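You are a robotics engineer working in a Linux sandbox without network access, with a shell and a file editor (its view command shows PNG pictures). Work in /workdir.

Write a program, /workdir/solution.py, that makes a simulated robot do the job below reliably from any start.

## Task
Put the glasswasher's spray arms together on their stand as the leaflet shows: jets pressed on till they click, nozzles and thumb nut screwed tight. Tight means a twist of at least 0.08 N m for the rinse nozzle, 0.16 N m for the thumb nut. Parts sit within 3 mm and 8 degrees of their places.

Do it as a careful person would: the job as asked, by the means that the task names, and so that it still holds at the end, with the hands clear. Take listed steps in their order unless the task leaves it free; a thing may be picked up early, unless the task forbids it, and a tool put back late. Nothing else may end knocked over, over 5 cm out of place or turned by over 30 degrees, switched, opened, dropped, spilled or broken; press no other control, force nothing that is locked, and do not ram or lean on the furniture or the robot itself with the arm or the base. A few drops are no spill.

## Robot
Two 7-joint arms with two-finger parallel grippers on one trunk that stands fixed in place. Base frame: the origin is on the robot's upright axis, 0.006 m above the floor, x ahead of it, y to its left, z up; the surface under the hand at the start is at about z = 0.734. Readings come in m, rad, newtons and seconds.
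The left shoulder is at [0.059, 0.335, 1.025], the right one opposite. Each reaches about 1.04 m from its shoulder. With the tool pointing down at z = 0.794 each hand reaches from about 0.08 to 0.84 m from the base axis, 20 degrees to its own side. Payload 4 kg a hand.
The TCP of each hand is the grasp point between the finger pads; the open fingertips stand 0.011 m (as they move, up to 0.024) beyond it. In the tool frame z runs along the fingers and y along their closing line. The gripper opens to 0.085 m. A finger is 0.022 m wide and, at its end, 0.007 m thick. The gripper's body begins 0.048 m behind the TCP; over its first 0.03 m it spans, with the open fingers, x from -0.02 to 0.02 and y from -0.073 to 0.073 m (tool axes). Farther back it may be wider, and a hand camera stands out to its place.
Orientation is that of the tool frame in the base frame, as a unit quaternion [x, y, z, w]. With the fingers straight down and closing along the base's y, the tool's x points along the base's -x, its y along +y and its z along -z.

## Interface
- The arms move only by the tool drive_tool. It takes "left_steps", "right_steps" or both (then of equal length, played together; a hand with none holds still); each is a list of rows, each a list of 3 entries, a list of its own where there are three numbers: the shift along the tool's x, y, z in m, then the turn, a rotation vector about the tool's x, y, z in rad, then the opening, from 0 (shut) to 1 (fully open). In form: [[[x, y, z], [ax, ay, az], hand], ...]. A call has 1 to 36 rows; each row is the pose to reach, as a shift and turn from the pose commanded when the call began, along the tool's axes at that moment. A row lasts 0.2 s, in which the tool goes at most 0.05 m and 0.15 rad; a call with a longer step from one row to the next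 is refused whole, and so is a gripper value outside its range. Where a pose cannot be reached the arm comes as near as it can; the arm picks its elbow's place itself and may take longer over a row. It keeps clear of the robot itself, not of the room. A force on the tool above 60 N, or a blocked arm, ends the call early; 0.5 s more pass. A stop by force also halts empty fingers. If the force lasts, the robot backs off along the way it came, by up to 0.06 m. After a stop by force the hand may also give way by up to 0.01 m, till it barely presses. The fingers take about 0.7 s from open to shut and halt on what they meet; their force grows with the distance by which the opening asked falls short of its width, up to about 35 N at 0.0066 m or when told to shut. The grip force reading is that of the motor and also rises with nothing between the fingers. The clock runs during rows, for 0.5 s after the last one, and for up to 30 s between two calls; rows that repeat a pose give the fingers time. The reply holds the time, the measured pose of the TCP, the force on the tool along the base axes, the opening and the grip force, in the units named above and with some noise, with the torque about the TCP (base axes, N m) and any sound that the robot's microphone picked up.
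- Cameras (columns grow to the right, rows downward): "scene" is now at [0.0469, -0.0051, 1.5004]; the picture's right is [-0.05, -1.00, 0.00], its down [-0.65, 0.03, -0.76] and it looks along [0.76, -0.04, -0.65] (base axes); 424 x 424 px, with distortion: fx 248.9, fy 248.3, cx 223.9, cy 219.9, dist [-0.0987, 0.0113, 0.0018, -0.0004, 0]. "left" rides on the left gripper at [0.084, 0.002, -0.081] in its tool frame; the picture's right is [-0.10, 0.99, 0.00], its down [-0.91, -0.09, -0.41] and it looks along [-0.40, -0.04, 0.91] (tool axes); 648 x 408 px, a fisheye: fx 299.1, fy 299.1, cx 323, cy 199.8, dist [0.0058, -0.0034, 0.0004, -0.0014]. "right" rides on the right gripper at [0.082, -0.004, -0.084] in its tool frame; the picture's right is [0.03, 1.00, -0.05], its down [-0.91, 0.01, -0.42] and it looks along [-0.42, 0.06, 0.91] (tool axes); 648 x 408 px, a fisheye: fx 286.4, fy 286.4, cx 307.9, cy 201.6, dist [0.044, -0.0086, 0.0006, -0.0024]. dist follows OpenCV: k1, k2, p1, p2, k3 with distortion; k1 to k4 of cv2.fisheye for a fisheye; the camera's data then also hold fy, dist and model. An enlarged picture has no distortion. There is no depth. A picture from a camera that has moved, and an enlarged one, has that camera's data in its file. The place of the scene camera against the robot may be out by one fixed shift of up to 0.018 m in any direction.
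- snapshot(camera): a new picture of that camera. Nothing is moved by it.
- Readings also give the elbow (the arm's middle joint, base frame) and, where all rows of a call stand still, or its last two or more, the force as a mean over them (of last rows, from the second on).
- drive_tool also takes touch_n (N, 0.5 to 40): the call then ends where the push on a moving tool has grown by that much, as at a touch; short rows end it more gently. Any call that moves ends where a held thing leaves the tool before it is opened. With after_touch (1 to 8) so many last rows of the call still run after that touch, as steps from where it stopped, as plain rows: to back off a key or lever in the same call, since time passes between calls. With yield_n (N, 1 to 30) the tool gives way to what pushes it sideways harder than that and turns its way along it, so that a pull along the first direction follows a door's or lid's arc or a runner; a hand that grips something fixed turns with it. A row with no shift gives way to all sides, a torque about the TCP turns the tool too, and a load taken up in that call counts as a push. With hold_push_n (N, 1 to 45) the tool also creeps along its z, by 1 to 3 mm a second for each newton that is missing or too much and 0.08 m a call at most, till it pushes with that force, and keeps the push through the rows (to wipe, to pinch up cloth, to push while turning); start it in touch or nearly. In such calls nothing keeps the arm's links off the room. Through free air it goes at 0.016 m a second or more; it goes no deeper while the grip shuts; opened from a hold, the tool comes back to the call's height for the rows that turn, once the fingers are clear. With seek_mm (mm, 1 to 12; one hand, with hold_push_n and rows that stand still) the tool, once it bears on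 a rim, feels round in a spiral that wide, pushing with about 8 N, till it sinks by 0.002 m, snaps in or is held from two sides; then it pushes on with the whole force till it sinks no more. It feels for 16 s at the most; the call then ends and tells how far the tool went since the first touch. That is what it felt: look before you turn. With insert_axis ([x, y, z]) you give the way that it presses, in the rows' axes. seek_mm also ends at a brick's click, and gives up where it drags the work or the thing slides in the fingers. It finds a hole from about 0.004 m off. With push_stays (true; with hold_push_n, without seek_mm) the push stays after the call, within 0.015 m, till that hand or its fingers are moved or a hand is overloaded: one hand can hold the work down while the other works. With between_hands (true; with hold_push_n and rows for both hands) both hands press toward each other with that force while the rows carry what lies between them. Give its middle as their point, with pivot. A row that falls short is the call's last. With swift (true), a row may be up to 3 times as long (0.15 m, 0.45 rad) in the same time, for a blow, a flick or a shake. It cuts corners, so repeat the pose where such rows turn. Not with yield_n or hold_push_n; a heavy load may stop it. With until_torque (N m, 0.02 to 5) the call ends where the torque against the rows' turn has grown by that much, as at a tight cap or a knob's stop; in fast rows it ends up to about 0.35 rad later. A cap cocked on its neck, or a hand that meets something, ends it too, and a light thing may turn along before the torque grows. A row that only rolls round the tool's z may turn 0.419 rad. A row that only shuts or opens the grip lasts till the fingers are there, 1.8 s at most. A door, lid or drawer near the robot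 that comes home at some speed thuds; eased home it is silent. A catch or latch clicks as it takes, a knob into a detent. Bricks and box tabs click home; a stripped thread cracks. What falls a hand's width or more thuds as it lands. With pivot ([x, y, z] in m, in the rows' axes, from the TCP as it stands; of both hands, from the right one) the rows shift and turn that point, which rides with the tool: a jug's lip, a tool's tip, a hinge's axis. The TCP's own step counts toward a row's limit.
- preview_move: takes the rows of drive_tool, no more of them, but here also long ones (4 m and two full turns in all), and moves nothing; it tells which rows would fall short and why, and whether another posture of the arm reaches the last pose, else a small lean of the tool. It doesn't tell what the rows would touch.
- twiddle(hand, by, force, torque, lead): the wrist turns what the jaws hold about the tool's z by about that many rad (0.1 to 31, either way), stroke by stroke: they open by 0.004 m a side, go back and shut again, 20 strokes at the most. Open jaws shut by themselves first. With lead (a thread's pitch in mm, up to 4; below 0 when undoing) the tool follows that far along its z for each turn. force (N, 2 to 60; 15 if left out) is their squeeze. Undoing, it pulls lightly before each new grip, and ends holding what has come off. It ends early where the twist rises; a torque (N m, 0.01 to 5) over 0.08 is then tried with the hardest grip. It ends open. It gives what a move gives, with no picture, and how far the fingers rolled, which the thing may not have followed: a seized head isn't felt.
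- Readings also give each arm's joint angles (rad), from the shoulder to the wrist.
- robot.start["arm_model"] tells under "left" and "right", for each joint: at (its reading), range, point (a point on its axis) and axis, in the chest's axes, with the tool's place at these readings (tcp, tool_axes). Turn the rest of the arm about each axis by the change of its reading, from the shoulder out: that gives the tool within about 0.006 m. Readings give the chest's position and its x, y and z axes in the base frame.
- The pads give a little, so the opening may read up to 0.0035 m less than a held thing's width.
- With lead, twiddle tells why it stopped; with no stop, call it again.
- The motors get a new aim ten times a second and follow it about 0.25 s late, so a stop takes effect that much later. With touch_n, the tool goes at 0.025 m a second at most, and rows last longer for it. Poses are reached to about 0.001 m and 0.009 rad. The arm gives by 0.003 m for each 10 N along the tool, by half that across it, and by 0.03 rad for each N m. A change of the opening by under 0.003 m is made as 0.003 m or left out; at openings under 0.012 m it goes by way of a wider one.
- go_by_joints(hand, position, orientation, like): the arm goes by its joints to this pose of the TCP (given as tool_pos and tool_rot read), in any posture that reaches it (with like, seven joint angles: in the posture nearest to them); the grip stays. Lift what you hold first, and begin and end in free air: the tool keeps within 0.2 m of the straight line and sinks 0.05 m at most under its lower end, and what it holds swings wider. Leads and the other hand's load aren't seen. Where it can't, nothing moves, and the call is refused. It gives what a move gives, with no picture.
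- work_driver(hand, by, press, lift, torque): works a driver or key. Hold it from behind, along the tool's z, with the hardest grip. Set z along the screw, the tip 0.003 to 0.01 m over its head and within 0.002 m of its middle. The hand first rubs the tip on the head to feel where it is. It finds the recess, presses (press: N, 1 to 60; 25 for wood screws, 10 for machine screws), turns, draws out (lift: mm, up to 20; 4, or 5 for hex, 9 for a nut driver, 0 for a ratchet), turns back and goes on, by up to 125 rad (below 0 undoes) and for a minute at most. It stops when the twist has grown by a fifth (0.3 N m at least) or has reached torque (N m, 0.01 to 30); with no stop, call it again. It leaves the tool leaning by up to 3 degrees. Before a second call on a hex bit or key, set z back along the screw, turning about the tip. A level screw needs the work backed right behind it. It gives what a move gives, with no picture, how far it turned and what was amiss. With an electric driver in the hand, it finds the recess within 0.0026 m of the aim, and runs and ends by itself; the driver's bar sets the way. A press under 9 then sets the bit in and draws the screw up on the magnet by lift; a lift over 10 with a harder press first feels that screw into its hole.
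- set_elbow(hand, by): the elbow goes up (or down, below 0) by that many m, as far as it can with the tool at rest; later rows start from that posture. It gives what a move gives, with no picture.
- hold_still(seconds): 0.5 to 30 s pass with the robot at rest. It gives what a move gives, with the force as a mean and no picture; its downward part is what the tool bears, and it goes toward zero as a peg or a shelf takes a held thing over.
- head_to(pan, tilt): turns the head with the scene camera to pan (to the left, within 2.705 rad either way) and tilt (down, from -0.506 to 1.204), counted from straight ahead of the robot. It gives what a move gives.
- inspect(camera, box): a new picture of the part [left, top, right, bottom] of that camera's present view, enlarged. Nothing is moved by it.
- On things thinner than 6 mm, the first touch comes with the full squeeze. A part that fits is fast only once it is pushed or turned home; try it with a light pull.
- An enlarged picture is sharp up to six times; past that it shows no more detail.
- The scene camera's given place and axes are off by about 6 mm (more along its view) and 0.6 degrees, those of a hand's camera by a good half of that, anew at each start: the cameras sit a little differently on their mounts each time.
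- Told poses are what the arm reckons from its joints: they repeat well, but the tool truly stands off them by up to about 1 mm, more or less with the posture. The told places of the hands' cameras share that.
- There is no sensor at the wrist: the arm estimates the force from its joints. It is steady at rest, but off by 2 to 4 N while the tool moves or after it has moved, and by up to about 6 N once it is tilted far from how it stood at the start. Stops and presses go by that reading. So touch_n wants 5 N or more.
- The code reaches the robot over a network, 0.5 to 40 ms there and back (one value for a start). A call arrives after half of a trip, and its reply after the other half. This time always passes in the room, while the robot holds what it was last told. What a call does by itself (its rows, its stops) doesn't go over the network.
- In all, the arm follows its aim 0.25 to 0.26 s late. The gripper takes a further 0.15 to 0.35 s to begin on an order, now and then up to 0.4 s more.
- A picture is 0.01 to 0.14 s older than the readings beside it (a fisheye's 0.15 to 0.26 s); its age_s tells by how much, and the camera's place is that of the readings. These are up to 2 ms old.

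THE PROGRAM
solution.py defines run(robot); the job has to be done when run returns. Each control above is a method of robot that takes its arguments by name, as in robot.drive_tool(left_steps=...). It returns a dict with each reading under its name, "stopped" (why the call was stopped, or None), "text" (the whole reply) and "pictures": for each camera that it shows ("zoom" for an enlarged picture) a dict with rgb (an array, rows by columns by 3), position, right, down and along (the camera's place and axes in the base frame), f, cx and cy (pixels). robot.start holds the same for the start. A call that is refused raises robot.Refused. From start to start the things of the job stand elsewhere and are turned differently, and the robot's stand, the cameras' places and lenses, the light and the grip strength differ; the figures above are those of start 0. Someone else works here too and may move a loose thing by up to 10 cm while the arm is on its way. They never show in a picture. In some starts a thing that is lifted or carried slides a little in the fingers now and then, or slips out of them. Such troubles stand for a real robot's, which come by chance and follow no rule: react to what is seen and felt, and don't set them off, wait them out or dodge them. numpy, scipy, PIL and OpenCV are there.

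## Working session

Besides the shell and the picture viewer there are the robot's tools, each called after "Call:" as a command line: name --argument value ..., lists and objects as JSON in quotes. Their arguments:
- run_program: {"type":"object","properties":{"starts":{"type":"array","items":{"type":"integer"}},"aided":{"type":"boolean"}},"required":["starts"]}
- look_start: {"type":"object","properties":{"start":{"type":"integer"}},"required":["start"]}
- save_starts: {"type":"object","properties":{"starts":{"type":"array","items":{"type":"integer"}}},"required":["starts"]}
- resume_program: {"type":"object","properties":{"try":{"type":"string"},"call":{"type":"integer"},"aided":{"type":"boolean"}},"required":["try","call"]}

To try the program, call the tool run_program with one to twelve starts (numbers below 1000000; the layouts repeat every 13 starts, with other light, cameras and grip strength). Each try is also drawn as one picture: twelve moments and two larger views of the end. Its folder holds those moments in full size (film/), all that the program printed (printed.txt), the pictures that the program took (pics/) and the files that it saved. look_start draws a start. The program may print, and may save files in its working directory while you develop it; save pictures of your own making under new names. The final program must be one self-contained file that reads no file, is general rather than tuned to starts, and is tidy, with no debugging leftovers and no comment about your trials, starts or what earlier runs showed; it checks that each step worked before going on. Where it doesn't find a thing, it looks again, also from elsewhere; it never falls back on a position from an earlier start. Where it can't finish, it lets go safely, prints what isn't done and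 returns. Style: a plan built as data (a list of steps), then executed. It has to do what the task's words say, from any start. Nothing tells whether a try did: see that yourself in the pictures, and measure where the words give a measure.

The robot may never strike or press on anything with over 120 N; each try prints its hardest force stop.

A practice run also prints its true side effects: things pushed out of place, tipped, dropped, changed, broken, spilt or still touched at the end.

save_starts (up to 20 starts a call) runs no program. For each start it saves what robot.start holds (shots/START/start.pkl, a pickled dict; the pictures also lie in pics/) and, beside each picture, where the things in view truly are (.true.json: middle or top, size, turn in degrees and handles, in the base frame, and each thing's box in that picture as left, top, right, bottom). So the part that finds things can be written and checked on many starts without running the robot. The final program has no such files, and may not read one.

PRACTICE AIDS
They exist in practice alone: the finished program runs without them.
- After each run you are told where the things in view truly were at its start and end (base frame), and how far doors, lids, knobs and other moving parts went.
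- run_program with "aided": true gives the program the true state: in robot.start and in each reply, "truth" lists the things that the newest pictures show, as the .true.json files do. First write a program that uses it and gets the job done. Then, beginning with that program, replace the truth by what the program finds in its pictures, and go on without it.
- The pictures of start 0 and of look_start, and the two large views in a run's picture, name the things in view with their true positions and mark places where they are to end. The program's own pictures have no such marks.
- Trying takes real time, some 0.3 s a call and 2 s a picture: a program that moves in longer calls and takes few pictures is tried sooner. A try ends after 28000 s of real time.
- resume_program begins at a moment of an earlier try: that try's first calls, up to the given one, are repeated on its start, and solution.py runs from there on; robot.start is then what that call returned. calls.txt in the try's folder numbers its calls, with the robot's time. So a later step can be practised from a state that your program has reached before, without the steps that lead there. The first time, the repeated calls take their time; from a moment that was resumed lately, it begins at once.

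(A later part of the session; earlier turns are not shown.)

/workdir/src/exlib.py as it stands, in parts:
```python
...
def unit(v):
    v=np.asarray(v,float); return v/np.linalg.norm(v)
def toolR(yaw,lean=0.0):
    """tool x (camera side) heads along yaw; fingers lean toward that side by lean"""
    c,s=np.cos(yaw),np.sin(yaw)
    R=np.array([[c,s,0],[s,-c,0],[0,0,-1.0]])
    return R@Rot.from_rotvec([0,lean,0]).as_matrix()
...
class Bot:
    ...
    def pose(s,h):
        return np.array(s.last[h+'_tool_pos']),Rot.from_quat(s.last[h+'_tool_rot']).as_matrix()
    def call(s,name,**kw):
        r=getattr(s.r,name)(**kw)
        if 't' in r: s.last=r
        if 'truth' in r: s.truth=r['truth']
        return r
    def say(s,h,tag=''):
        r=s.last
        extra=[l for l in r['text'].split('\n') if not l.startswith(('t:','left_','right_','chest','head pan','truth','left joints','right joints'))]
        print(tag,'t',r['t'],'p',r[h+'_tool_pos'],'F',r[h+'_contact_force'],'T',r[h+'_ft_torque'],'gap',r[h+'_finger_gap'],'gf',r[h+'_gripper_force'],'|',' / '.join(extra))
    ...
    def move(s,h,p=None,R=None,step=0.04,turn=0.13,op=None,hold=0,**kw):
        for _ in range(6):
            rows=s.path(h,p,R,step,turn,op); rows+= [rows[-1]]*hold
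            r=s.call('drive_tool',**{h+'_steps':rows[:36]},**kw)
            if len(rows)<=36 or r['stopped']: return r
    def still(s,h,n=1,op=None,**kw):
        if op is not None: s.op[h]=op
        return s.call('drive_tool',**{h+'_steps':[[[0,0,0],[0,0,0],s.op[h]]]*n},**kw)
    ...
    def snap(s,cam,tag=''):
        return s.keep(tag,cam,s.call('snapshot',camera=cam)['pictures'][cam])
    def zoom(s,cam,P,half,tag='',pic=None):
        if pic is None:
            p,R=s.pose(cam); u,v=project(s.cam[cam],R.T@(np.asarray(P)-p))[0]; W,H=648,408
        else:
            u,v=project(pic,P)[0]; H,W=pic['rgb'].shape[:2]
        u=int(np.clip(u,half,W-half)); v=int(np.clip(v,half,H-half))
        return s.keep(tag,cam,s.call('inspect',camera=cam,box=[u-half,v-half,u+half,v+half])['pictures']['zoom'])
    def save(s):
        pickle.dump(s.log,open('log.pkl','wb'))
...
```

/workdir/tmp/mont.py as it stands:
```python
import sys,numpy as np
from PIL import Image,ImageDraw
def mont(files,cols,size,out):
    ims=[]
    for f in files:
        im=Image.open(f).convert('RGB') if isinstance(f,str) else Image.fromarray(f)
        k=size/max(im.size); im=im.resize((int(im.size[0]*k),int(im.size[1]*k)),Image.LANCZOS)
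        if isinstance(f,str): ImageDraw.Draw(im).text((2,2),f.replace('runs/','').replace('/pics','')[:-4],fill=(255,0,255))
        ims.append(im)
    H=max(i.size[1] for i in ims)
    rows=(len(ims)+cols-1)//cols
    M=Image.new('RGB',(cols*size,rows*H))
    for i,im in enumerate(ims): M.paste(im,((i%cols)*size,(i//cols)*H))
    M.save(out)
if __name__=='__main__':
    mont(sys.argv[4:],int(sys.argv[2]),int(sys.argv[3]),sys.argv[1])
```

View /workdir/tmp/a.png

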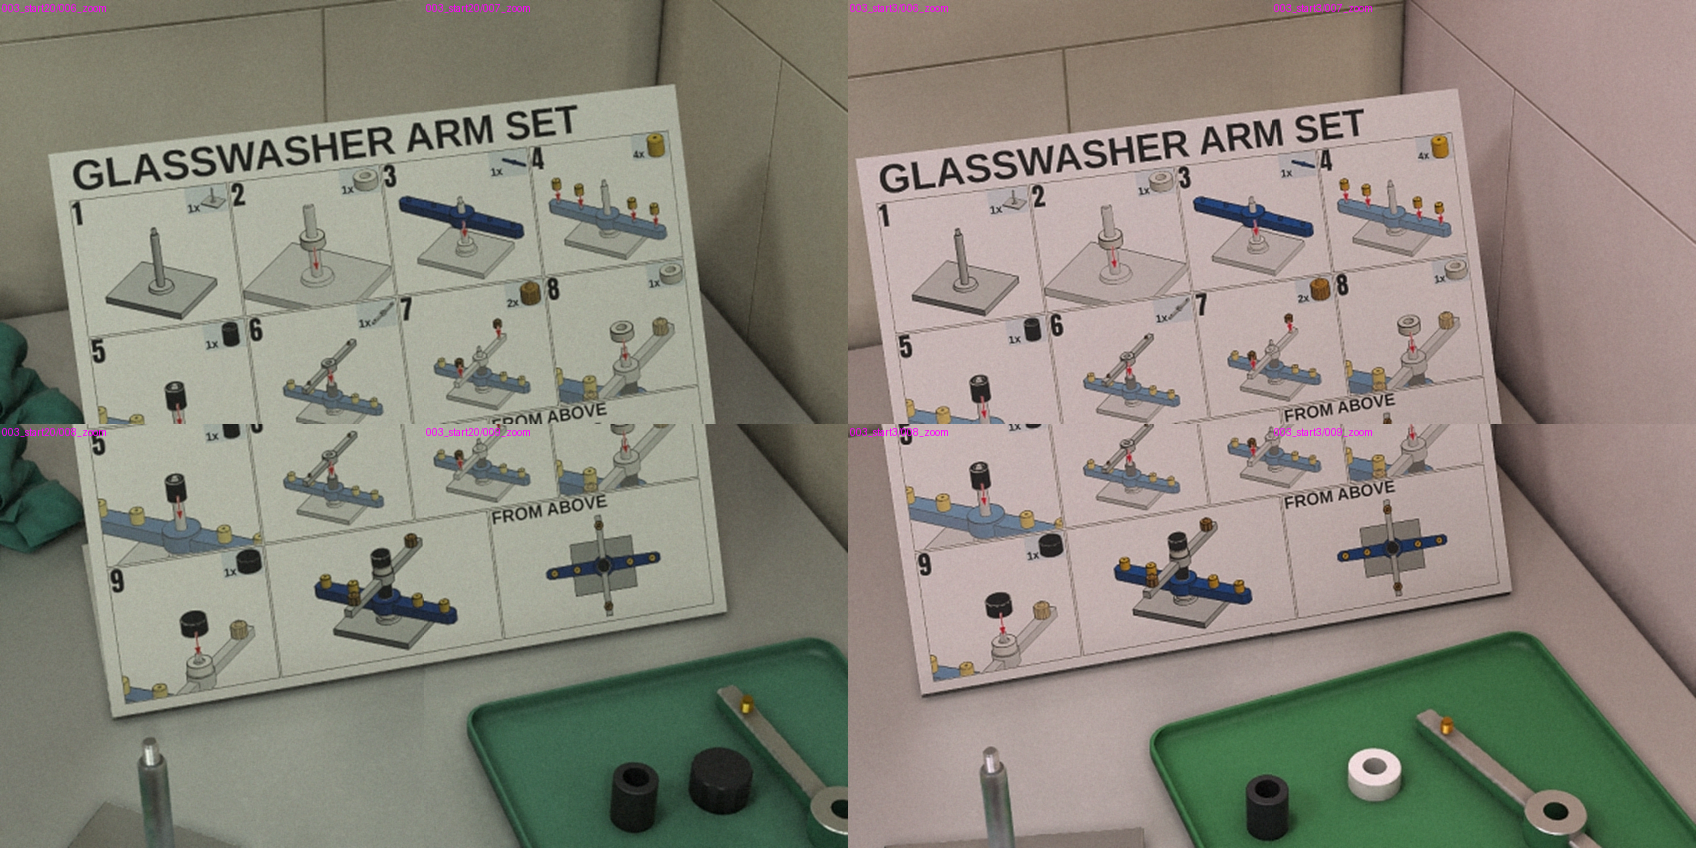

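```bash
cd /workdir
cat >> src/exlib.py <<'E'
class Kin:
    def __init__(s,start,h):
        m=start['arm_model'][h]; s.c=np.array(start['chest position'])
        s.at=np.array(m['at']); s.pt=np.array(m['point'])+s.c; s.ax=np.array([unit(a) for a in m['axis']]); s.rng=np.array(m['range'])
        s.tcp=np.array(m['tcp'])+s.c; s.R=np.array(m['tool_axes']).T
    def fk(s,q):
        R=np.eye(3); t=np.zeros(3); P=[];A=[]
        for i in range(7):
            p=R@s.pt[i]+t; a=R@s.ax[i]; P.append(p);A.append(a)
            Q=cv2.Rodrigues(a*(q[i]-s.at[i]))[0]; R=Q@R; t=Q@(t-p)+p
        return R@s.tcp+t,R@s.R,np.array(P),np.array(A)
    def ik(s,p,R,q=None,q3=0.0):
        if q is None:
            w=p-0.309*R[:,2]-s.pt[0]; az=np.arctan2(w[1],w[0]); yaw=np.arctan2(R[0,1],-R[1,1])
            q=np.array([az*s.ax[0][2],0.7,0,1.0,0,1.2,((yaw-az+np.pi)%(2*np.pi)-np.pi)*s.ax[0][2]])
        q=np.array(q,float); q[2]=q3; fr=[0,1,3,4,5,6]
        for _ in range(60):
            t,Q,P,A=s.fk(q); e=np.r_[p-t,Rot.from_matrix(R@Q.T).as_rotvec()]
            if np.abs(e).max()<1e-4: return q
            J=np.vstack([np.cross(A,t-P).T,A.T])[:,fr]
            d=J.T@np.linalg.solve(J@J.T+1e-4*np.eye(6),e); q[fr]+=d*min(1,0.3/np.abs(d).max()); q=np.clip(q,s.rng[:,0],s.rng[:,1])
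        return None
def upright(b,kin,h,p,R):
    q=kin.ik(np.array(p),R); print('ik',None if q is None else q.round(2))
    return b.call('go_by_joints',hand=h,position=list(map(float,p)),orientation=Rot.from_matrix(R).as_quat().tolist(),like=q.tolist())
SH={'left':np.array([0.06,0.33,1.025]),'right':np.array([0.06,-0.33,1.025])}
def azim(h,p): return np.arctan2(p[1]-SH[h][1],p[0]-SH[h][0])
def jq(b,h): print('    q',b.last[h+'_joint angles'],'elbow',b.last[h+'_elbow'])
E
cat src/exlib.py - > solution.py <<'E'
def run(robot):
    b=Bot(robot); K={h:Kin(robot.start,h) for h in SH}
    T={}
    for t in b.truth: T.setdefault(t['name'],[]).append(np.array(t['centre']))
    st=T['spindle stand'][0]
    upright(b,K['right'],'right',[0.5,-0.2,1.0],toolR(np.pi/2)); b.say('right'); jq(b,'right')
    upright(b,K['left'],'left',[0.5,0.25,1.0],toolR(0)); b.say('left'); jq(b,'left')
    pic=b.snap('scene')
    b.zoom('scene',[0.5,-0.17,1.07],55,pic=pic); b.zoom('scene',[0.5,0.25,1.07],55,pic=pic)
    b.move('right',[0.5,-0.05,0.95],toolR(0),op=0.3); b.say('right'); jq(b,'right')
    b.move('left',[0.53,0.25,1.05],toolR(np.pi/2,-0.8)); b.say('left'); jq(b,'left')
    b.snap('left'); b.zoom('left',[0.53,-0.05,1.03],110)
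    b.move('left',[0.5,0.3,1.0],toolR(0)); b.say('left'); jq(b,'left')
    a=azim('right',st); u=np.array([np.cos(a),np.sin(a),0])
    b.move('right',st-0.06*u+[0,0,0.13],toolR(a,0.5),op=1); b.say('right'); jq(b,'right')
    b.snap('right'); b.zoom('right',st+[0,0,0.06],54);  b.zoom('right',st,150)
    for n in ('thumb nut','rinse nozzle','bearing bush'):
        p=T[n][0]; a=azim('right',p)
        b.move('right',p+[0,0,0.19 if n=='thumb nut' else 0.08],toolR(a,0.25)); b.say('right'); jq(b,'right')
        b.snap('right'); b.zoom('right',p,54)
    p0,R0=b.pose('right')
    for d in (0.0002,0.0002,0.0002,0.0005,0.0005,-0.0002,-0.0002,-0.0005,-0.001,0,0):
        b.call('drive_tool',right_steps=[[[d,d,0],[0,0,0],1]]); p,R=b.pose('right'); print(d,(R0.T@(p-p0)*1e3).round(2),Rot.from_matrix(R0.T@R).as_rotvec().round(4),b.last['right_contact_force'])
    b.save()
E
python3 - <<'E'
import pickle
exec(open('/workdir/src/exlib.py').read())
d=pickle.load(open('/workdir/shots/0/start.pkl','rb'))
for h in SH:
    k=Kin(d,h)
    for s in (3,8):
        e=pickle.load(open(f'/workdir/shots/{s}/start.pkl','rb'))
        print(k.fk(e[h+'_joint angles'])[0]-e[h+'_tool_pos'])
    print(k.ik(np.array([0.5,-0.2 if h=='right' else .25,1.0]),toolR(np.pi/2)),k.ik(np.array([0.5,-0.2 if h=='right' else .25,1.0]),toolR(0)))
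    print(k.fk(np.zeros(7))[2].round(4),k.fk(np.zeros(7))[3].round(2))
print(toolR(0,0.3))
E
```

```text
[-0.00060389 -0.00043501 -0.00020862]
[-0.00029067 -0.00050319  0.00044034]
[ 1.76606994e-01  3.69455318e-01  0.00000000e+00  1.55101191e+00
 -2.08070980e-05  1.22127935e+00 -1.74728423e+00] [ 1.76587900e-01  3.69420326e-01  0.00000000e+00  1.55106494e+00
 -2.04184332e-05  1.22126046e+00 -1.76468959e-01]
[[0.0599 0.3299 0.8963]
 [0.0598 0.3352 1.0247]
 [0.0599 0.3416 1.2351]
 [0.0599 0.3353 1.4455]
 [0.0598 0.3289 1.6539]
 [0.0599 0.3287 1.7598]
 [0.0599 0.3285 1.9272]] [[ 0.  0. -1.]
 [ 0.  1.  0.]
 [-0.  0.  1.]
 [-0.  1.  0.]
 [-0. -0.  1.]
 [-0.  1.  0.]
 [-0. -0.  1.]]
[ 2.77376391e-04 -1.21964519e-05 -3.01568864e-04]
[-9.88751202e-05 -9.79048172e-05 -3.81068349e-04]
[2.84453574e-01 3.95383039e-01 0.00000000e+00 1.51100309e+00
 2.56009826e-05 1.23517953e+00 1.28621529e+00] [ 2.84591516e-01  3.95357249e-01  0.00000000e+00  1.51104297e+00
  2.57026304e-05  1.23516557e+00 -2.84718954e-01]
[[ 0.0599 -0.3301  0.8963]
 [ 0.06   -0.3355  1.0247]
 [ 0.0599 -0.3418  1.235 ]
 [ 0.0599 -0.3355  1.4454]
 [ 0.0598 -0.3291  1.6538]
 [ 0.0599 -0.3289  1.7598]
 [ 0.0598 -0.3288  1.9273]] [[ 0.  0.  1.]
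 [-0.  1.  0.]
 [ 0.  0. -1.]
 [-0.  1.  0.]
 [-0.  0. -1.]
 [-0.  1.  0.]
 [-0.  0. -1.]]
[[ 0.95533649  0.          0.29552021]
 [ 0.         -1.          0.        ]
 [ 0.29552021  0.         -0.95533649]]
```

Call:
run_program --starts '[0]' --aided true

```text
start 0: the program ran to its end; ended at 38 s after 34 calls; force stops 0; side effects: none; picture: runs/004_start0/film.png
truly, at the start (base frame, m): spindle stand middle [0.729, -0.067, 0.806], turned -69.0 degrees; bearing bush middle [0.573, -0.329, 0.745], turned -89.0 degrees; wash arm middle [0.743, 0.354, 0.752], turned -10.0 degrees; spacer sleeve middle [0.744, -0.363, 0.754], turned 157.0 degrees; rinse arm middle [0.677, -0.484, 0.749], turned -16.0 degrees; bearing bush middle [0.548, -0.384, 0.745], turned 11.0 degrees; wash jet middle [0.791, 0.259, 0.747], turned 75.0 degrees; wash jet middle [0.689, 0.273, 0.747], turned -137.0 degrees; wash jet middle [0.675, 0.203, 0.747], turned 87.0 degrees; wash jet middle [0.776, 0.178, 0.747], turned 176.0 degrees; rinse nozzle middle [0.655, -0.345, 0.749], turned 145.0 degrees; rinse nozzle middle [0.632, -0.388, 0.749], turned -6.0 degrees; thumb nut middle [0.718, -0.422, 0.748], turned -159.0 degrees; parts tray middle [0.673, -0.405, 0.741], turned -95.0 degrees; parts tray middle [0.736, 0.269, 0.741], turned -93.0 degrees
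truly, at the end (base frame, m): spindle stand middle [0.729, -0.067, 0.806], turned -69.0 degrees; bearing bush middle [0.573, -0.329, 0.745], turned -89.0 degrees; wash arm middle [0.743, 0.354, 0.752], turned -10.0 degrees; spacer sleeve middle [0.744, -0.363, 0.754], turned 157.0 degrees; rinse arm middle [0.677, -0.484, 0.749], turned -16.0 degrees; bearing bush middle [0.548, -0.384, 0.745], turned 11.0 degrees; wash jet middle [0.791, 0.259, 0.747], turned 75.0 degrees; wash jet middle [0.689, 0.273, 0.747], turned -137.0 degrees; wash jet middle [0.675, 0.203, 0.747], turned 87.0 degrees; wash jet middle [0.776, 0.178, 0.747], turned 176.0 degrees; rinse nozzle middle [0.655, -0.345, 0.749], turned 145.0 degrees; rinse nozzle middle [0.632, -0.388, 0.749], turned -6.0 degrees; thumb nut middle [0.718, -0.422, 0.748], turned -159.0 degrees; parts tray middle [0.673, -0.405, 0.741], turned -95.0 degrees; parts tray middle [0.736, 0.269, 0.741], turned -93.0 degrees; glasswasher arm set leaflet middle [1.012, -0.305, 0.866], turned -102.0 degrees
ik [0.28 0.4  0.   1.51 0.   1.24 1.29]
 t 4.7 p [0.4994, -0.2004, 1.0] F [0.5, 0.4, 0.0] T [0.01, -0.12, 0.05] gap 0.0853 gf 0.1 | 
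    q [0.271, 0.396, -0.019, 1.51, 0.009, 1.237, 1.281] elbow [0.2179, -0.2921, 1.413]
ik [ 0.18  0.37  0.    1.55 -0.    1.22 -0.18]
 t 13.2 p [0.4998, 0.2499, 1.0001] F [1.0, -0.9, -1.2] T [0.17, 0.05, -0.01] gap 0.0853 gf 0.1 | 
    q [0.164, 0.37, -0.016, 1.55, 0.002, 1.223, -0.175] elbow [0.2111, 0.3101, 1.4168]
 t 16.3 p [0.5015, -0.0495, 0.9494] F [-0.3, 0.1, -0.7] T [-0.09, -0.05, -0.11] gap 0.0259 gf 0.1 | 
    q [0.744, 0.592, 0.307, 1.375, -0.182, 1.206, -0.429] elbow [0.2379, -0.1741, 1.3728]
 t 19.6 p [0.5307, 0.2504, 1.0508] F [-0.6, -0.3, -1.1] T [-0.07, 0.02, 0.07] gap 0.0853 gf 0.0 | 
    q [-0.192, 0.503, 0.162, 1.489, -0.819, 1.525, -1.026] elbow [0.2591, 0.3739, 1.3929]
 t 23.0 p [0.4991, 0.2992, 0.9995] F [0.6, 0.3, -0.6] T [0.03, 0.19, 0.03] gap 0.0853 gf 0.1 | 
    q [0.065, 0.353, -0.003, 1.578, 0.002, 1.21, -0.073] elbow [0.2059, 0.3261, 1.4197]
 t 24.7 p [0.6733, -0.0883, 0.9373] F [-1.4, -1.8, 3.2] T [0.15, -0.03, -0.07] gap 0.0853 gf 0.1 | 
    q [0.464, 0.606, 0.145, 1.51, -0.164, 0.529, 0.131] elbow [0.2771, -0.227, 1.37]
 t 27.0 p [0.7182, -0.4223, 0.9365] F [0.1, -0.3, 1.7] T [-0.09, 0.13, -0.23] gap 0.0853 gf 0.0 | 
    q [-0.012, 0.763, 0.279, 1.124, -0.248, 1.037, 0.159] elbow [0.352, -0.339, 1.3281]
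 t 28.6 p [0.6544, -0.3445, 0.8285] F [-0.1, -0.7, 1.6] T [0.11, 0.03, -0.03] gap 0.0853 gf 0.0 | 
    q [0.103, 0.738, 0.211, 1.566, -0.25, 0.609, 0.195] elbow [0.3432, -0.3059, 1.3351]
 t 29.9 p [0.5734, -0.3286, 0.8259] F [-1.0, -0.7, 2.0] T [0.12, -0.11, 0.07] gap 0.0853 gf 0.0 | 
    q [0.122, 0.606, 0.176, 1.866, -0.246, 0.435, 0.223] elbow [0.299, -0.3062, 1.3699]
0.0002 [0.09 0.3  0.44] [ 0.    -0.002  0.   ] [-1.2, -0.6, 2.0]
0.0002 [0.99 1.6  0.57] [ 0.    -0.002  0.   ] [-0.8, -0.8, 1.8]
0.0002 [0.87 1.5  0.64] [ 0.    -0.002  0.   ] [-0.7, -0.8, 1.8]
0.0005 [0.89 1.5  0.54] [ 0.    -0.002  0.   ] [-0.8, -0.9, 1.8]
0.0005 [1.73 2.4  0.86] [ 0.    -0.002  0.   ] [-0.7, -1.0, 2.1]
-0.0002 [1.73 2.4  0.86] [ 0.    -0.002  0.   ] [-0.6, -1.0, 2.1]
-0.0002 [1.73 2.4  0.86] [ 0.    -0.002  0.   ] [-0.6, -0.9, 2.1]
-0.0005 [0.89 1.4  0.54] [ 0.    -0.002  0.   ] [-0.4, -0.9, 1.8]
-0.001 [-0.1   0.3   0.39] [ 0.    -0.002  0.   ] [-0.3, -0.6, 1.5]
0 [0.02 0.4  0.32] [ 0.    -0.002  0.   ] [-0.3, -0.6, 1.5]
0 [-0.1   0.4   0.39] [ 0.    -0.002  0.   ] [-0.3, -0.6, 1.5]
```

```bash
cd /workdir; d=$(ls -d runs/* | tail -1); head -22 $d/printed.txt; ls $d/pics/*.png; python3 tmp/mont.py tmp/a.png 3 600 $(ls $d/pics/*.png | sed -n 4,9p); python3 tmp/mont.py tmp/b.png 3 600 $(ls $d/pics/*.png | tail -8 | grep zoom) $(ls $d/pics/*.png | tail -2 | head -1)
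```

```text
ik [0.28 0.4  0.   1.51 0.   1.24 1.29]
 t 4.7 p [0.4994, -0.2004, 1.0] F [0.5, 0.4, 0.0] T [0.01, -0.12, 0.05] gap 0.0853 gf 0.1 | 
    q [0.271, 0.396, -0.019, 1.51, 0.009, 1.237, 1.281] elbow [0.2179, -0.2921, 1.413]
ik [ 0.18  0.37  0.    1.55 -0.    1.22 -0.18]
 t 13.2 p [0.4998, 0.2499, 1.0001] F [1.0, -0.9, -1.2] T [0.17, 0.05, -0.01] gap 0.0853 gf 0.1 | 
    q [0.164, 0.37, -0.016, 1.55, 0.002, 1.223, -0.175] elbow [0.2111, 0.3101, 1.4168]
 t 16.3 p [0.5015, -0.0495, 0.9494] F [-0.3, 0.1, -0.7] T [-0.09, -0.05, -0.11] gap 0.0259 gf 0.1 | 
    q [0.744, 0.592, 0.307, 1.375, -0.182, 1.206, -0.429] elbow [0.2379, -0.1741, 1.3728]
 t 19.6 p [0.5307, 0.2504, 1.0508] F [-0.6, -0.3, -1.1] T [-0.07, 0.02, 0.07] gap 0.0853 gf 0.0 | 
    q [-0.192, 0.503, 0.162, 1.489, -0.819, 1.525, -1.026] elbow [0.2591, 0.3739, 1.3929]
 t 23.0 p [0.4991, 0.2992, 0.9995] F [0.6, 0.3, -0.6] T [0.03, 0.19, 0.03] gap 0.0853 gf 0.1 | 
    q [0.065, 0.353, -0.003, 1.578, 0.002, 1.21, -0.073] elbow [0.2059, 0.3261, 1.4197]
 t 24.7 p [0.6733, -0.0883, 0.9373] F [-1.4, -1.8, 3.2] T [0.15, -0.03, -0.07] gap 0.0853 gf 0.1 | 
    q [0.464, 0.606, 0.145, 1.51, -0.164, 0.529, 0.131] elbow [0.2771, -0.227, 1.37]
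 t 27.0 p [0.7182, -0.4223, 0.9365] F [0.1, -0.3, 1.7] T [-0.09, 0.13, -0.23] gap 0.0853 gf 0.0 | 
    q [-0.012, 0.763, 0.279, 1.124, -0.248, 1.037, 0.159] elbow [0.352, -0.339, 1.3281]
 t 28.6 p [0.6544, -0.3445, 0.8285] F [-0.1, -0.7, 1.6] T [0.11, 0.03, -0.03] gap 0.0853 gf 0.0 | 
    q [0.103, 0.738, 0.211, 1.566, -0.25, 0.609, 0.195] elbow [0.3432, -0.3059, 1.3351]
 t 29.9 p [0.5734, -0.3286, 0.8259] F [-1.0, -0.7, 2.0] T [0.12, -0.11, 0.07] gap 0.0853 gf 0.0 | 
    q [0.122, 0.606, 0.176, 1.866, -0.246, 0.435, 0.223] elbow [0.299, -0.3062, 1.3699]
0.0002 [0.09 0.3  0.44] [ 0.    -0.002  0.   ] [-1.2, -0.6, 2.0]
0.0002 [0.99 1.6  0.57] [ 0.    -0.002  0.   ] [-0.8, -0.8, 1.8]
runs/004_start0/pics/000_left.png
runs/004_start0/pics/000_right.png
runs/004_start0/pics/000_scene.png
runs/004_start0/pics/004_scene.png
runs/004_start0/pics/005_zoom.png
runs/004_start0/pics/006_zoom.png
runs/004_start0/pics/010_left.png
runs/004_start0/pics/011_zoom.png
runs/004_start0/pics/015_right.png
runs/004_start0/pics/016_zoom.png
runs/004_start0/pics/017_zoom.png
runs/004_start0/pics/019_right.png
runs/004_start0/pics/020_zoom.png
runs/004_start0/pics/022_right.png
runs/004_start0/pics/023_zoom.png
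runs/004_start0/pics/026_right.png
runs/004_start0/pics/027_zoom.png
```

View /workdir/tmp/a.png

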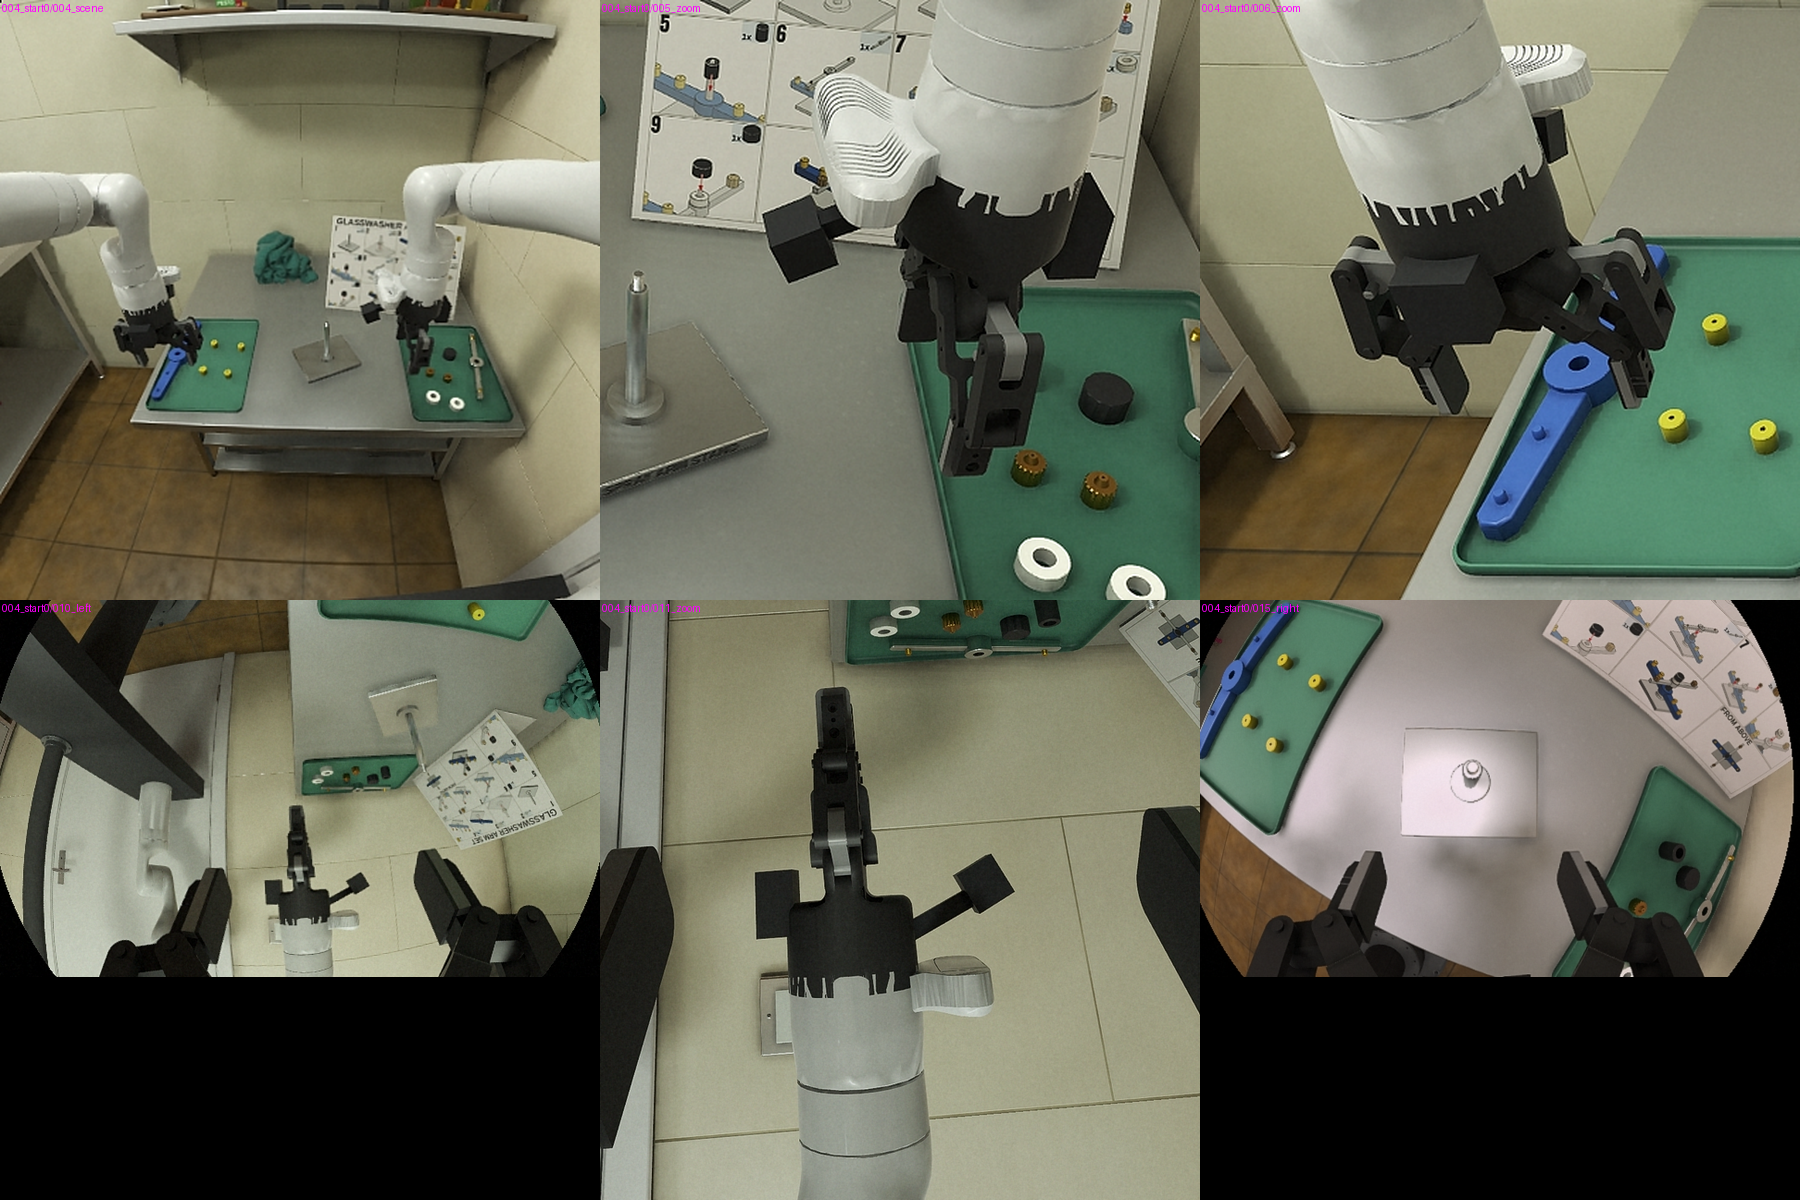

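View /workdir/tmp/b.png

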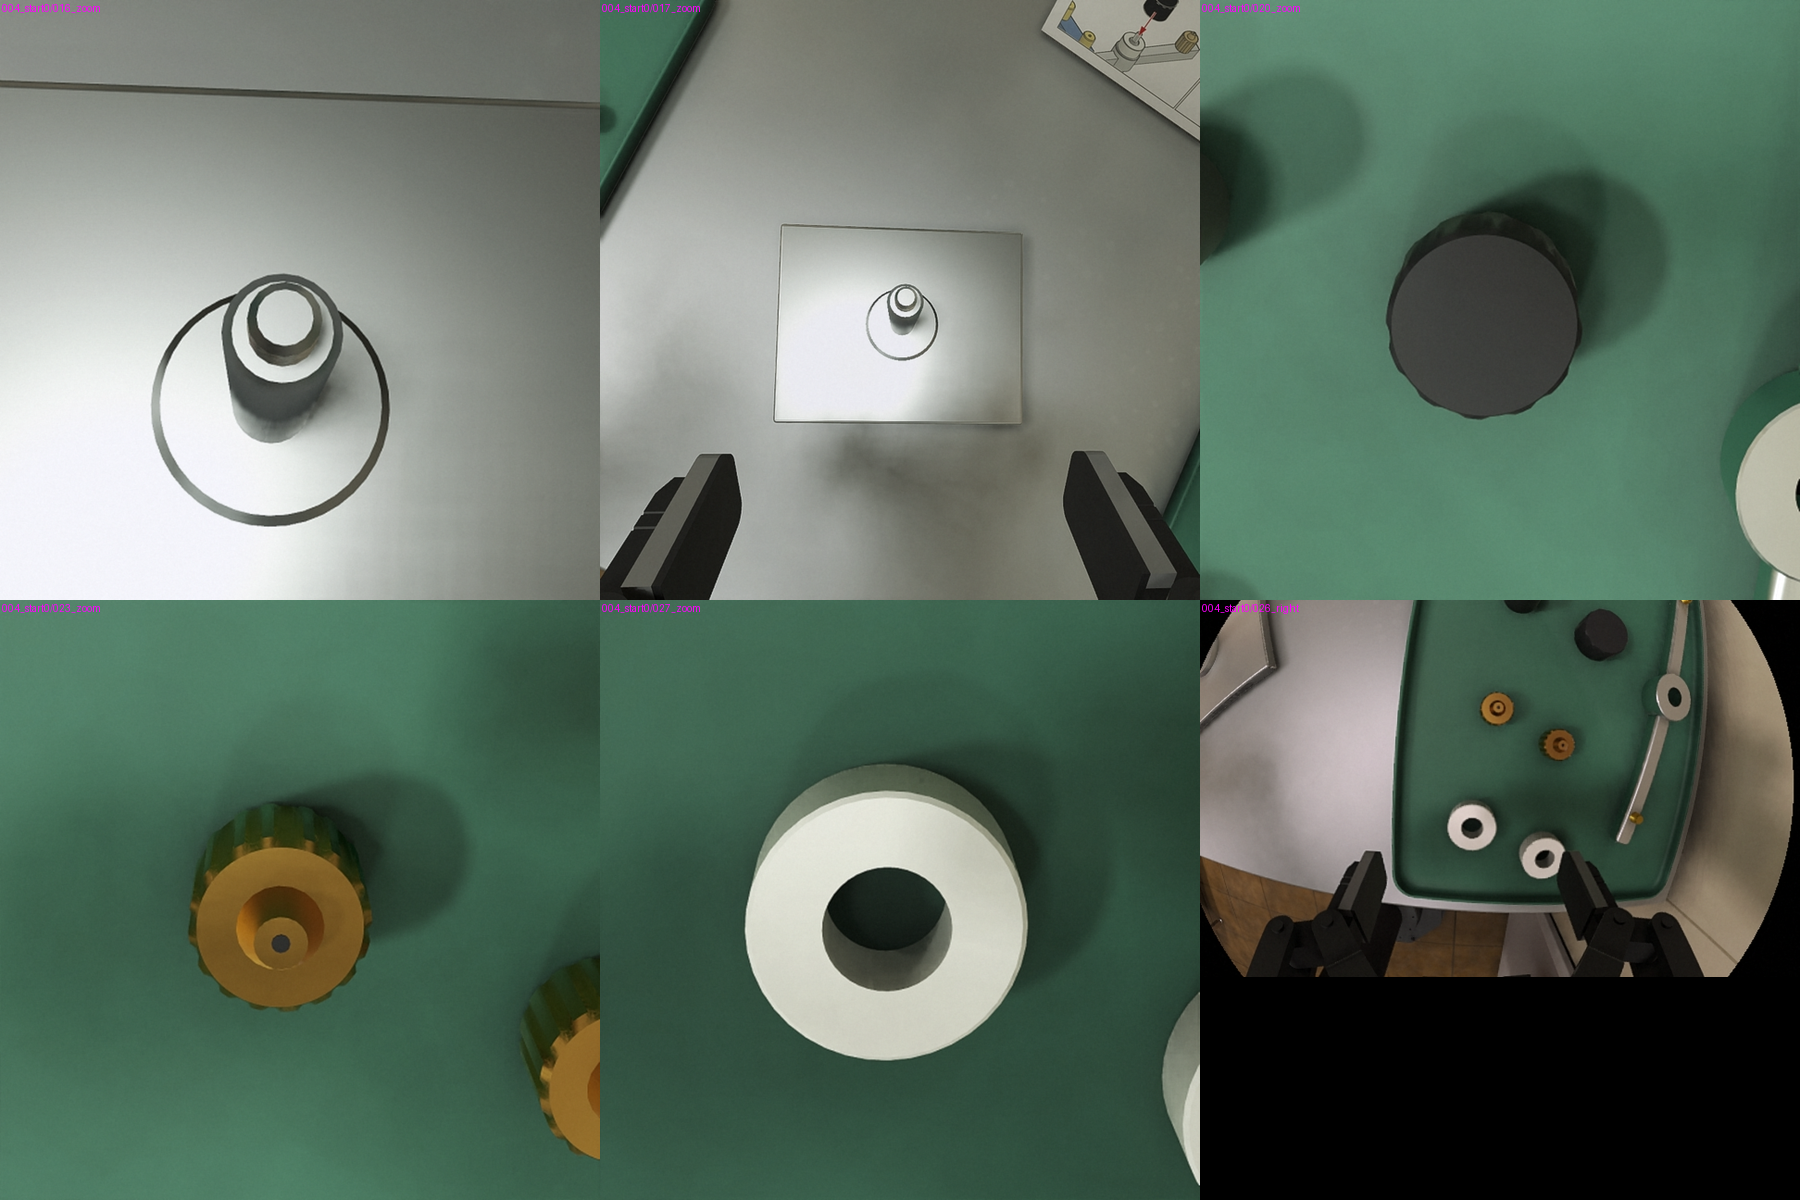

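```bash
cd /workdir; python3 - <<'E'
import pickle
exec(open('/workdir/src/exlib.py').read())
L=pickle.load(open('runs/004_start0/log.pkl','rb'))
e=L[4]; pic=e['pic']; p=np.array(e['read']['right_tool_pos']); R=Rot.from_quat(e['read']['right_tool_rot']).as_matrix()
def bp(u,v,y=0):
    u=(u-600)*648/600; v=(v-600)*648/600
    d=pic['right']*(u-pic['cx'])/pic['f']+pic['down']*(v-pic['cy'])/pic['f']+pic['along']
    o=R.T@(pic['position']-p); d=R.T@d
    return ((o+d*(y-o[1])/d[1])*1e3).round()
for n,uv,y in [('tip',(817,689),-.02),('tip',(850,689),-.02),('box',(756,872),-.02),('box',(756,938),-.02),('box',(798,872),-.02),('cam',(992,854),0),('cam',(1014,890),0),('cam',(977,914),0),('cam',(955,877),0),('base',(910,898),0),('base',(790,905),0),('vis',(991,965),0),('vis',(993,1010),0),('knuckle',(812,830),-.04),('knuckle',(875,830),-.04),('link',(814,750),-.03),('link',(858,750),-.03)]: print(n,bp(*uv,y))
E
cat src/exlib.py - > solution.py <<'E'
Z=np.array([0,0,1.0])
def run(robot):
    b=Bot(robot); K={h:Kin(robot.start,h) for h in SH}
    T={}
    for t in b.truth: T.setdefault(t['name'],[]).append(np.array(t['centre']))
    st=T['spindle stand'][0]; h='right'
    def show(*names):
        for t in b.truth:
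            if t['name'] in names: print('     ',t['name'],t['centre'],t['yaw'],t['tilt'],t['foot_top_z'])
    upright(b,K['right'],'right',[0.5,-0.2,1.0],toolR(0.3))
    upright(b,K['left'],'left',[0.5,0.3,1.0],toolR(0))
    a=azim(h,st); u=np.array([np.cos(a),np.sin(a),0]); R=toolR(a,0.7)
    g=np.r_[st[:2],0.80]
    b.move(h,g-0.05*u+0.03*Z,R,op=0.5); b.move(h,g,R); b.say(h,'at')
    b.still(h,1,op=0); b.still(h,3); b.say(h,'grip')
    for i in range(3):
        b.move(h,g-[0.005*(i+1),0,0],R,touch_n=25,hold=2); b.say(h,'pull')
    b.snap(h); show('spindle stand')
    p=b.pose(h)[0]
    b.move(h,p+0.012*Z,R,touch_n=30,hold=3); b.say(h,'lift'); b.snap(h); show('spindle stand')
    b.move(h,p,R,step=0.003,hold=2); b.say(h,'down')
    b.still(h,1,op=0.5); b.say(h,'open')
    b.move(h,p-0.05*u+0.03*Z,R); b.snap(h); show('spindle stand')
    b.save()
E
```

```text
tip [ -5. -20.  19.]
tip [ 16. -20.  17.]
box [-48. -20. -89.]
box [ -49.  -20. -124.]
box [-23. -20. -91.]
cam [ 93.   0. -89.]
cam [ 103.    0. -110.]
cam [  79.    0. -122.]
cam [  69.    0. -101.]
base [  41.    0. -110.]
base [ -32.    0. -109.]
vis [  83.    0. -149.]
vis [  81.    0. -172.]
knuckle [-12. -40. -70.]
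knuckle [ 24. -40. -72.]
link [ -9. -30. -22.]
link [ 18. -30. -25.]
```

Call:
run_program --starts '[0]' --aided true

```text
start 0: the program ran to its end; ended at 31 s after 16 calls; force stops 0; side effects: the hand isn't clear of spray stand; picture: runs/005_start0/film.png
truly, at the start (base frame, m): spindle stand middle [0.729, -0.067, 0.806], turned -69.0 degrees; bearing bush middle [0.573, -0.329, 0.745], turned -89.0 degrees; wash arm middle [0.743, 0.354, 0.752], turned -10.0 degrees; spacer sleeve middle [0.744, -0.363, 0.754], turned 157.0 degrees; rinse arm middle [0.677, -0.484, 0.749], turned -16.0 degrees; bearing bush middle [0.548, -0.384, 0.745], turned 11.0 degrees; wash jet middle [0.791, 0.259, 0.747], turned 75.0 degrees; wash jet middle [0.689, 0.273, 0.747], turned -137.0 degrees; wash jet middle [0.675, 0.203, 0.747], turned 87.0 degrees; wash jet middle [0.776, 0.178, 0.747], turned 176.0 degrees; rinse nozzle middle [0.655, -0.345, 0.749], turned 145.0 degrees; rinse nozzle middle [0.632, -0.388, 0.749], turned -6.0 degrees; thumb nut middle [0.718, -0.422, 0.748], turned -159.0 degrees; parts tray middle [0.673, -0.405, 0.741], turned -95.0 degrees; parts tray middle [0.736, 0.269, 0.741], turned -93.0 degrees
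truly, at the end (base frame, m): spindle stand middle [0.68, -0.018, 0.806], turned -75.0 degrees; bearing bush middle [0.573, -0.329, 0.745], turned -89.0 degrees; wash arm middle [0.743, 0.354, 0.752], turned -10.0 degrees; spacer sleeve middle [0.744, -0.363, 0.754], turned 157.0 degrees; rinse arm middle [0.677, -0.484, 0.749], turned -16.0 degrees; bearing bush middle [0.548, -0.384, 0.745], turned 11.0 degrees; wash jet middle [0.791, 0.259, 0.747], turned 75.0 degrees; wash jet middle [0.689, 0.273, 0.747], turned -137.0 degrees; wash jet middle [0.675, 0.203, 0.747], turned 87.0 degrees; wash jet middle [0.776, 0.178, 0.747], turned 176.0 degrees; rinse nozzle middle [0.655, -0.345, 0.749], turned 145.0 degrees; rinse nozzle middle [0.632, -0.388, 0.749], turned -6.0 degrees; thumb nut middle [0.718, -0.422, 0.748], turned -159.0 degrees; parts tray middle [0.673, -0.405, 0.741], turned -95.0 degrees; parts tray middle [0.736, 0.269, 0.741], turned -93.0 degrees; glasswasher arm set leaflet middle [1.012, -0.305, 0.866], turned -102.0 degrees
ik [0.28 0.4  0.   1.51 0.   1.24 0.02]
ik [ 0.06  0.36  0.    1.57 -0.    1.21 -0.06]
at t 19.3 p [0.7302, -0.0728, 0.8003] F [-4.1, -6.7, 4.9] T [0.27, -0.01, 0.39] gap 0.0424 gf 0.3 | 
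grip t 21.7 p [0.7301, -0.0707, 0.8011] F [-2.2, -4.7, 5.1] T [0.18, 0.05, 0.2] gap 0.0 gf 26.4 | 
pull t 22.9 p [0.7248, -0.0698, 0.8] F [-0.8, -6.7, 4.7] T [0.4, 0.29, 0.24] gap 0.0 gf 26.6 | 
pull t 24.1 p [0.7187, -0.0657, 0.8003] F [-0.6, -6.6, 6.4] T [0.48, 0.38, 0.24] gap 0.0 gf 26.7 | 
pull t 25.2 p [0.7122, -0.0623, 0.7985] F [-1.3, -1.7, 3.7] T [0.17, -0.01, -0.13] gap 0.0 gf 26.2 | 
      spindle stand [0.68, -0.018, 0.806] -75.0 0 [0.734, 0.878]
lift t 26.8 p [0.7123, -0.0624, 0.8104] F [-1.0, -0.1, 3.7] T [-0.06, 0.29, -0.18] gap 0.0 gf 26.5 | 
      spindle stand [0.68, -0.018, 0.806] -75.0 0 [0.734, 0.878]
down t 28.6 p [0.7118, -0.0623, 0.7981] F [-0.2, 0.5, 3.1] T [-0.05, 0.32, 0.0] gap 0.0 gf 26.8 | 
open t 29.9 p [0.7143, -0.072, 0.7964] F [0.5, -10.9, 1.7] T [0.35, 0.31, 0.3] gap 0.0413 gf 0.0 | 
      spindle stand [0.68, -0.018, 0.806] -75.0 0 [0.734, 0.878]
```

```bash
cd /workdir; cat >> src/exlib.py <<'E'
Z=np.array([0,0,1.0])
def show(b,*names):
    for t in b.truth:
        if t['name'] in names: print('     ',t['name'],t['centre'],t['yaw'],t['tilt'],t['foot_top_z'])
def where(b,name,near=None):
    c=[t for t in b.truth if t['name']==name]
    if near is not None: c.sort(key=lambda t:np.linalg.norm(np.array(t['centre'])[:len(near)]-near))
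    return np.array(c[0]['centre']),np.radians(c[0]['yaw']),c[0]['foot_top_z']
def U(a): return np.array([np.cos(a),np.sin(a),0])
E
cat src/exlib.py - > solution.py <<'E'
def run(robot):
    b=Bot(robot); K={h:Kin(robot.start,h) for h in SH}
    st=where(b,'spindle stand')[0]; h='right'
    upright(b,K['right'],'right',[0.5,-0.2,1.0],toolR(0.3)); b.snap(h); show(b,'spindle stand')
    upright(b,K['left'],'left',[0.5,0.3,1.0],toolR(0))
    for back,up in((0.1,0.15),(0.07,0.11),(0.05,0.04)):
        a=azim(h,st); u=U(a); R=toolR(a,0.7); g=np.r_[st[:2],0.80]
        b.move(h,g-back*u+up*Z,R,op=0.5); b.say(h); b.snap(h); show(b,'spindle stand'); st=where(b,'spindle stand')[0]
    g=np.r_[st[:2],0.80]
    b.move(h,g,R); b.say(h,'at')
    b.still(h,1,op=0); b.still(h,3); b.say(h,'grip')
    for i in range(3):
        b.move(h,g-[0.006*(i+1),0,0],R,touch_n=25,hold=2); b.say(h,'pull')
    b.snap(h); show(b,'spindle stand')
    p=b.pose(h)[0]
    b.move(h,p+0.012*Z,R,touch_n=30,hold=3); b.say(h,'lift'); b.snap(h); show(b,'spindle stand')
    b.move(h,p,R,step=0.003,hold=2); b.say(h,'down')
    p=np.array([0.61,-0.07,p[2]])
    b.move(h,p,R,step=0.006,hold=2); b.say(h,'slid')
    b.still(h,1,op=0.5); b.say(h,'open')
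    b.move(h,p-0.05*u+0.05*Z,R);b.move(h,p-0.05*u+0.15*Z,R); b.snap(h); show(b,'spindle stand')
    b.save()
E
```

```text
(no output)
```

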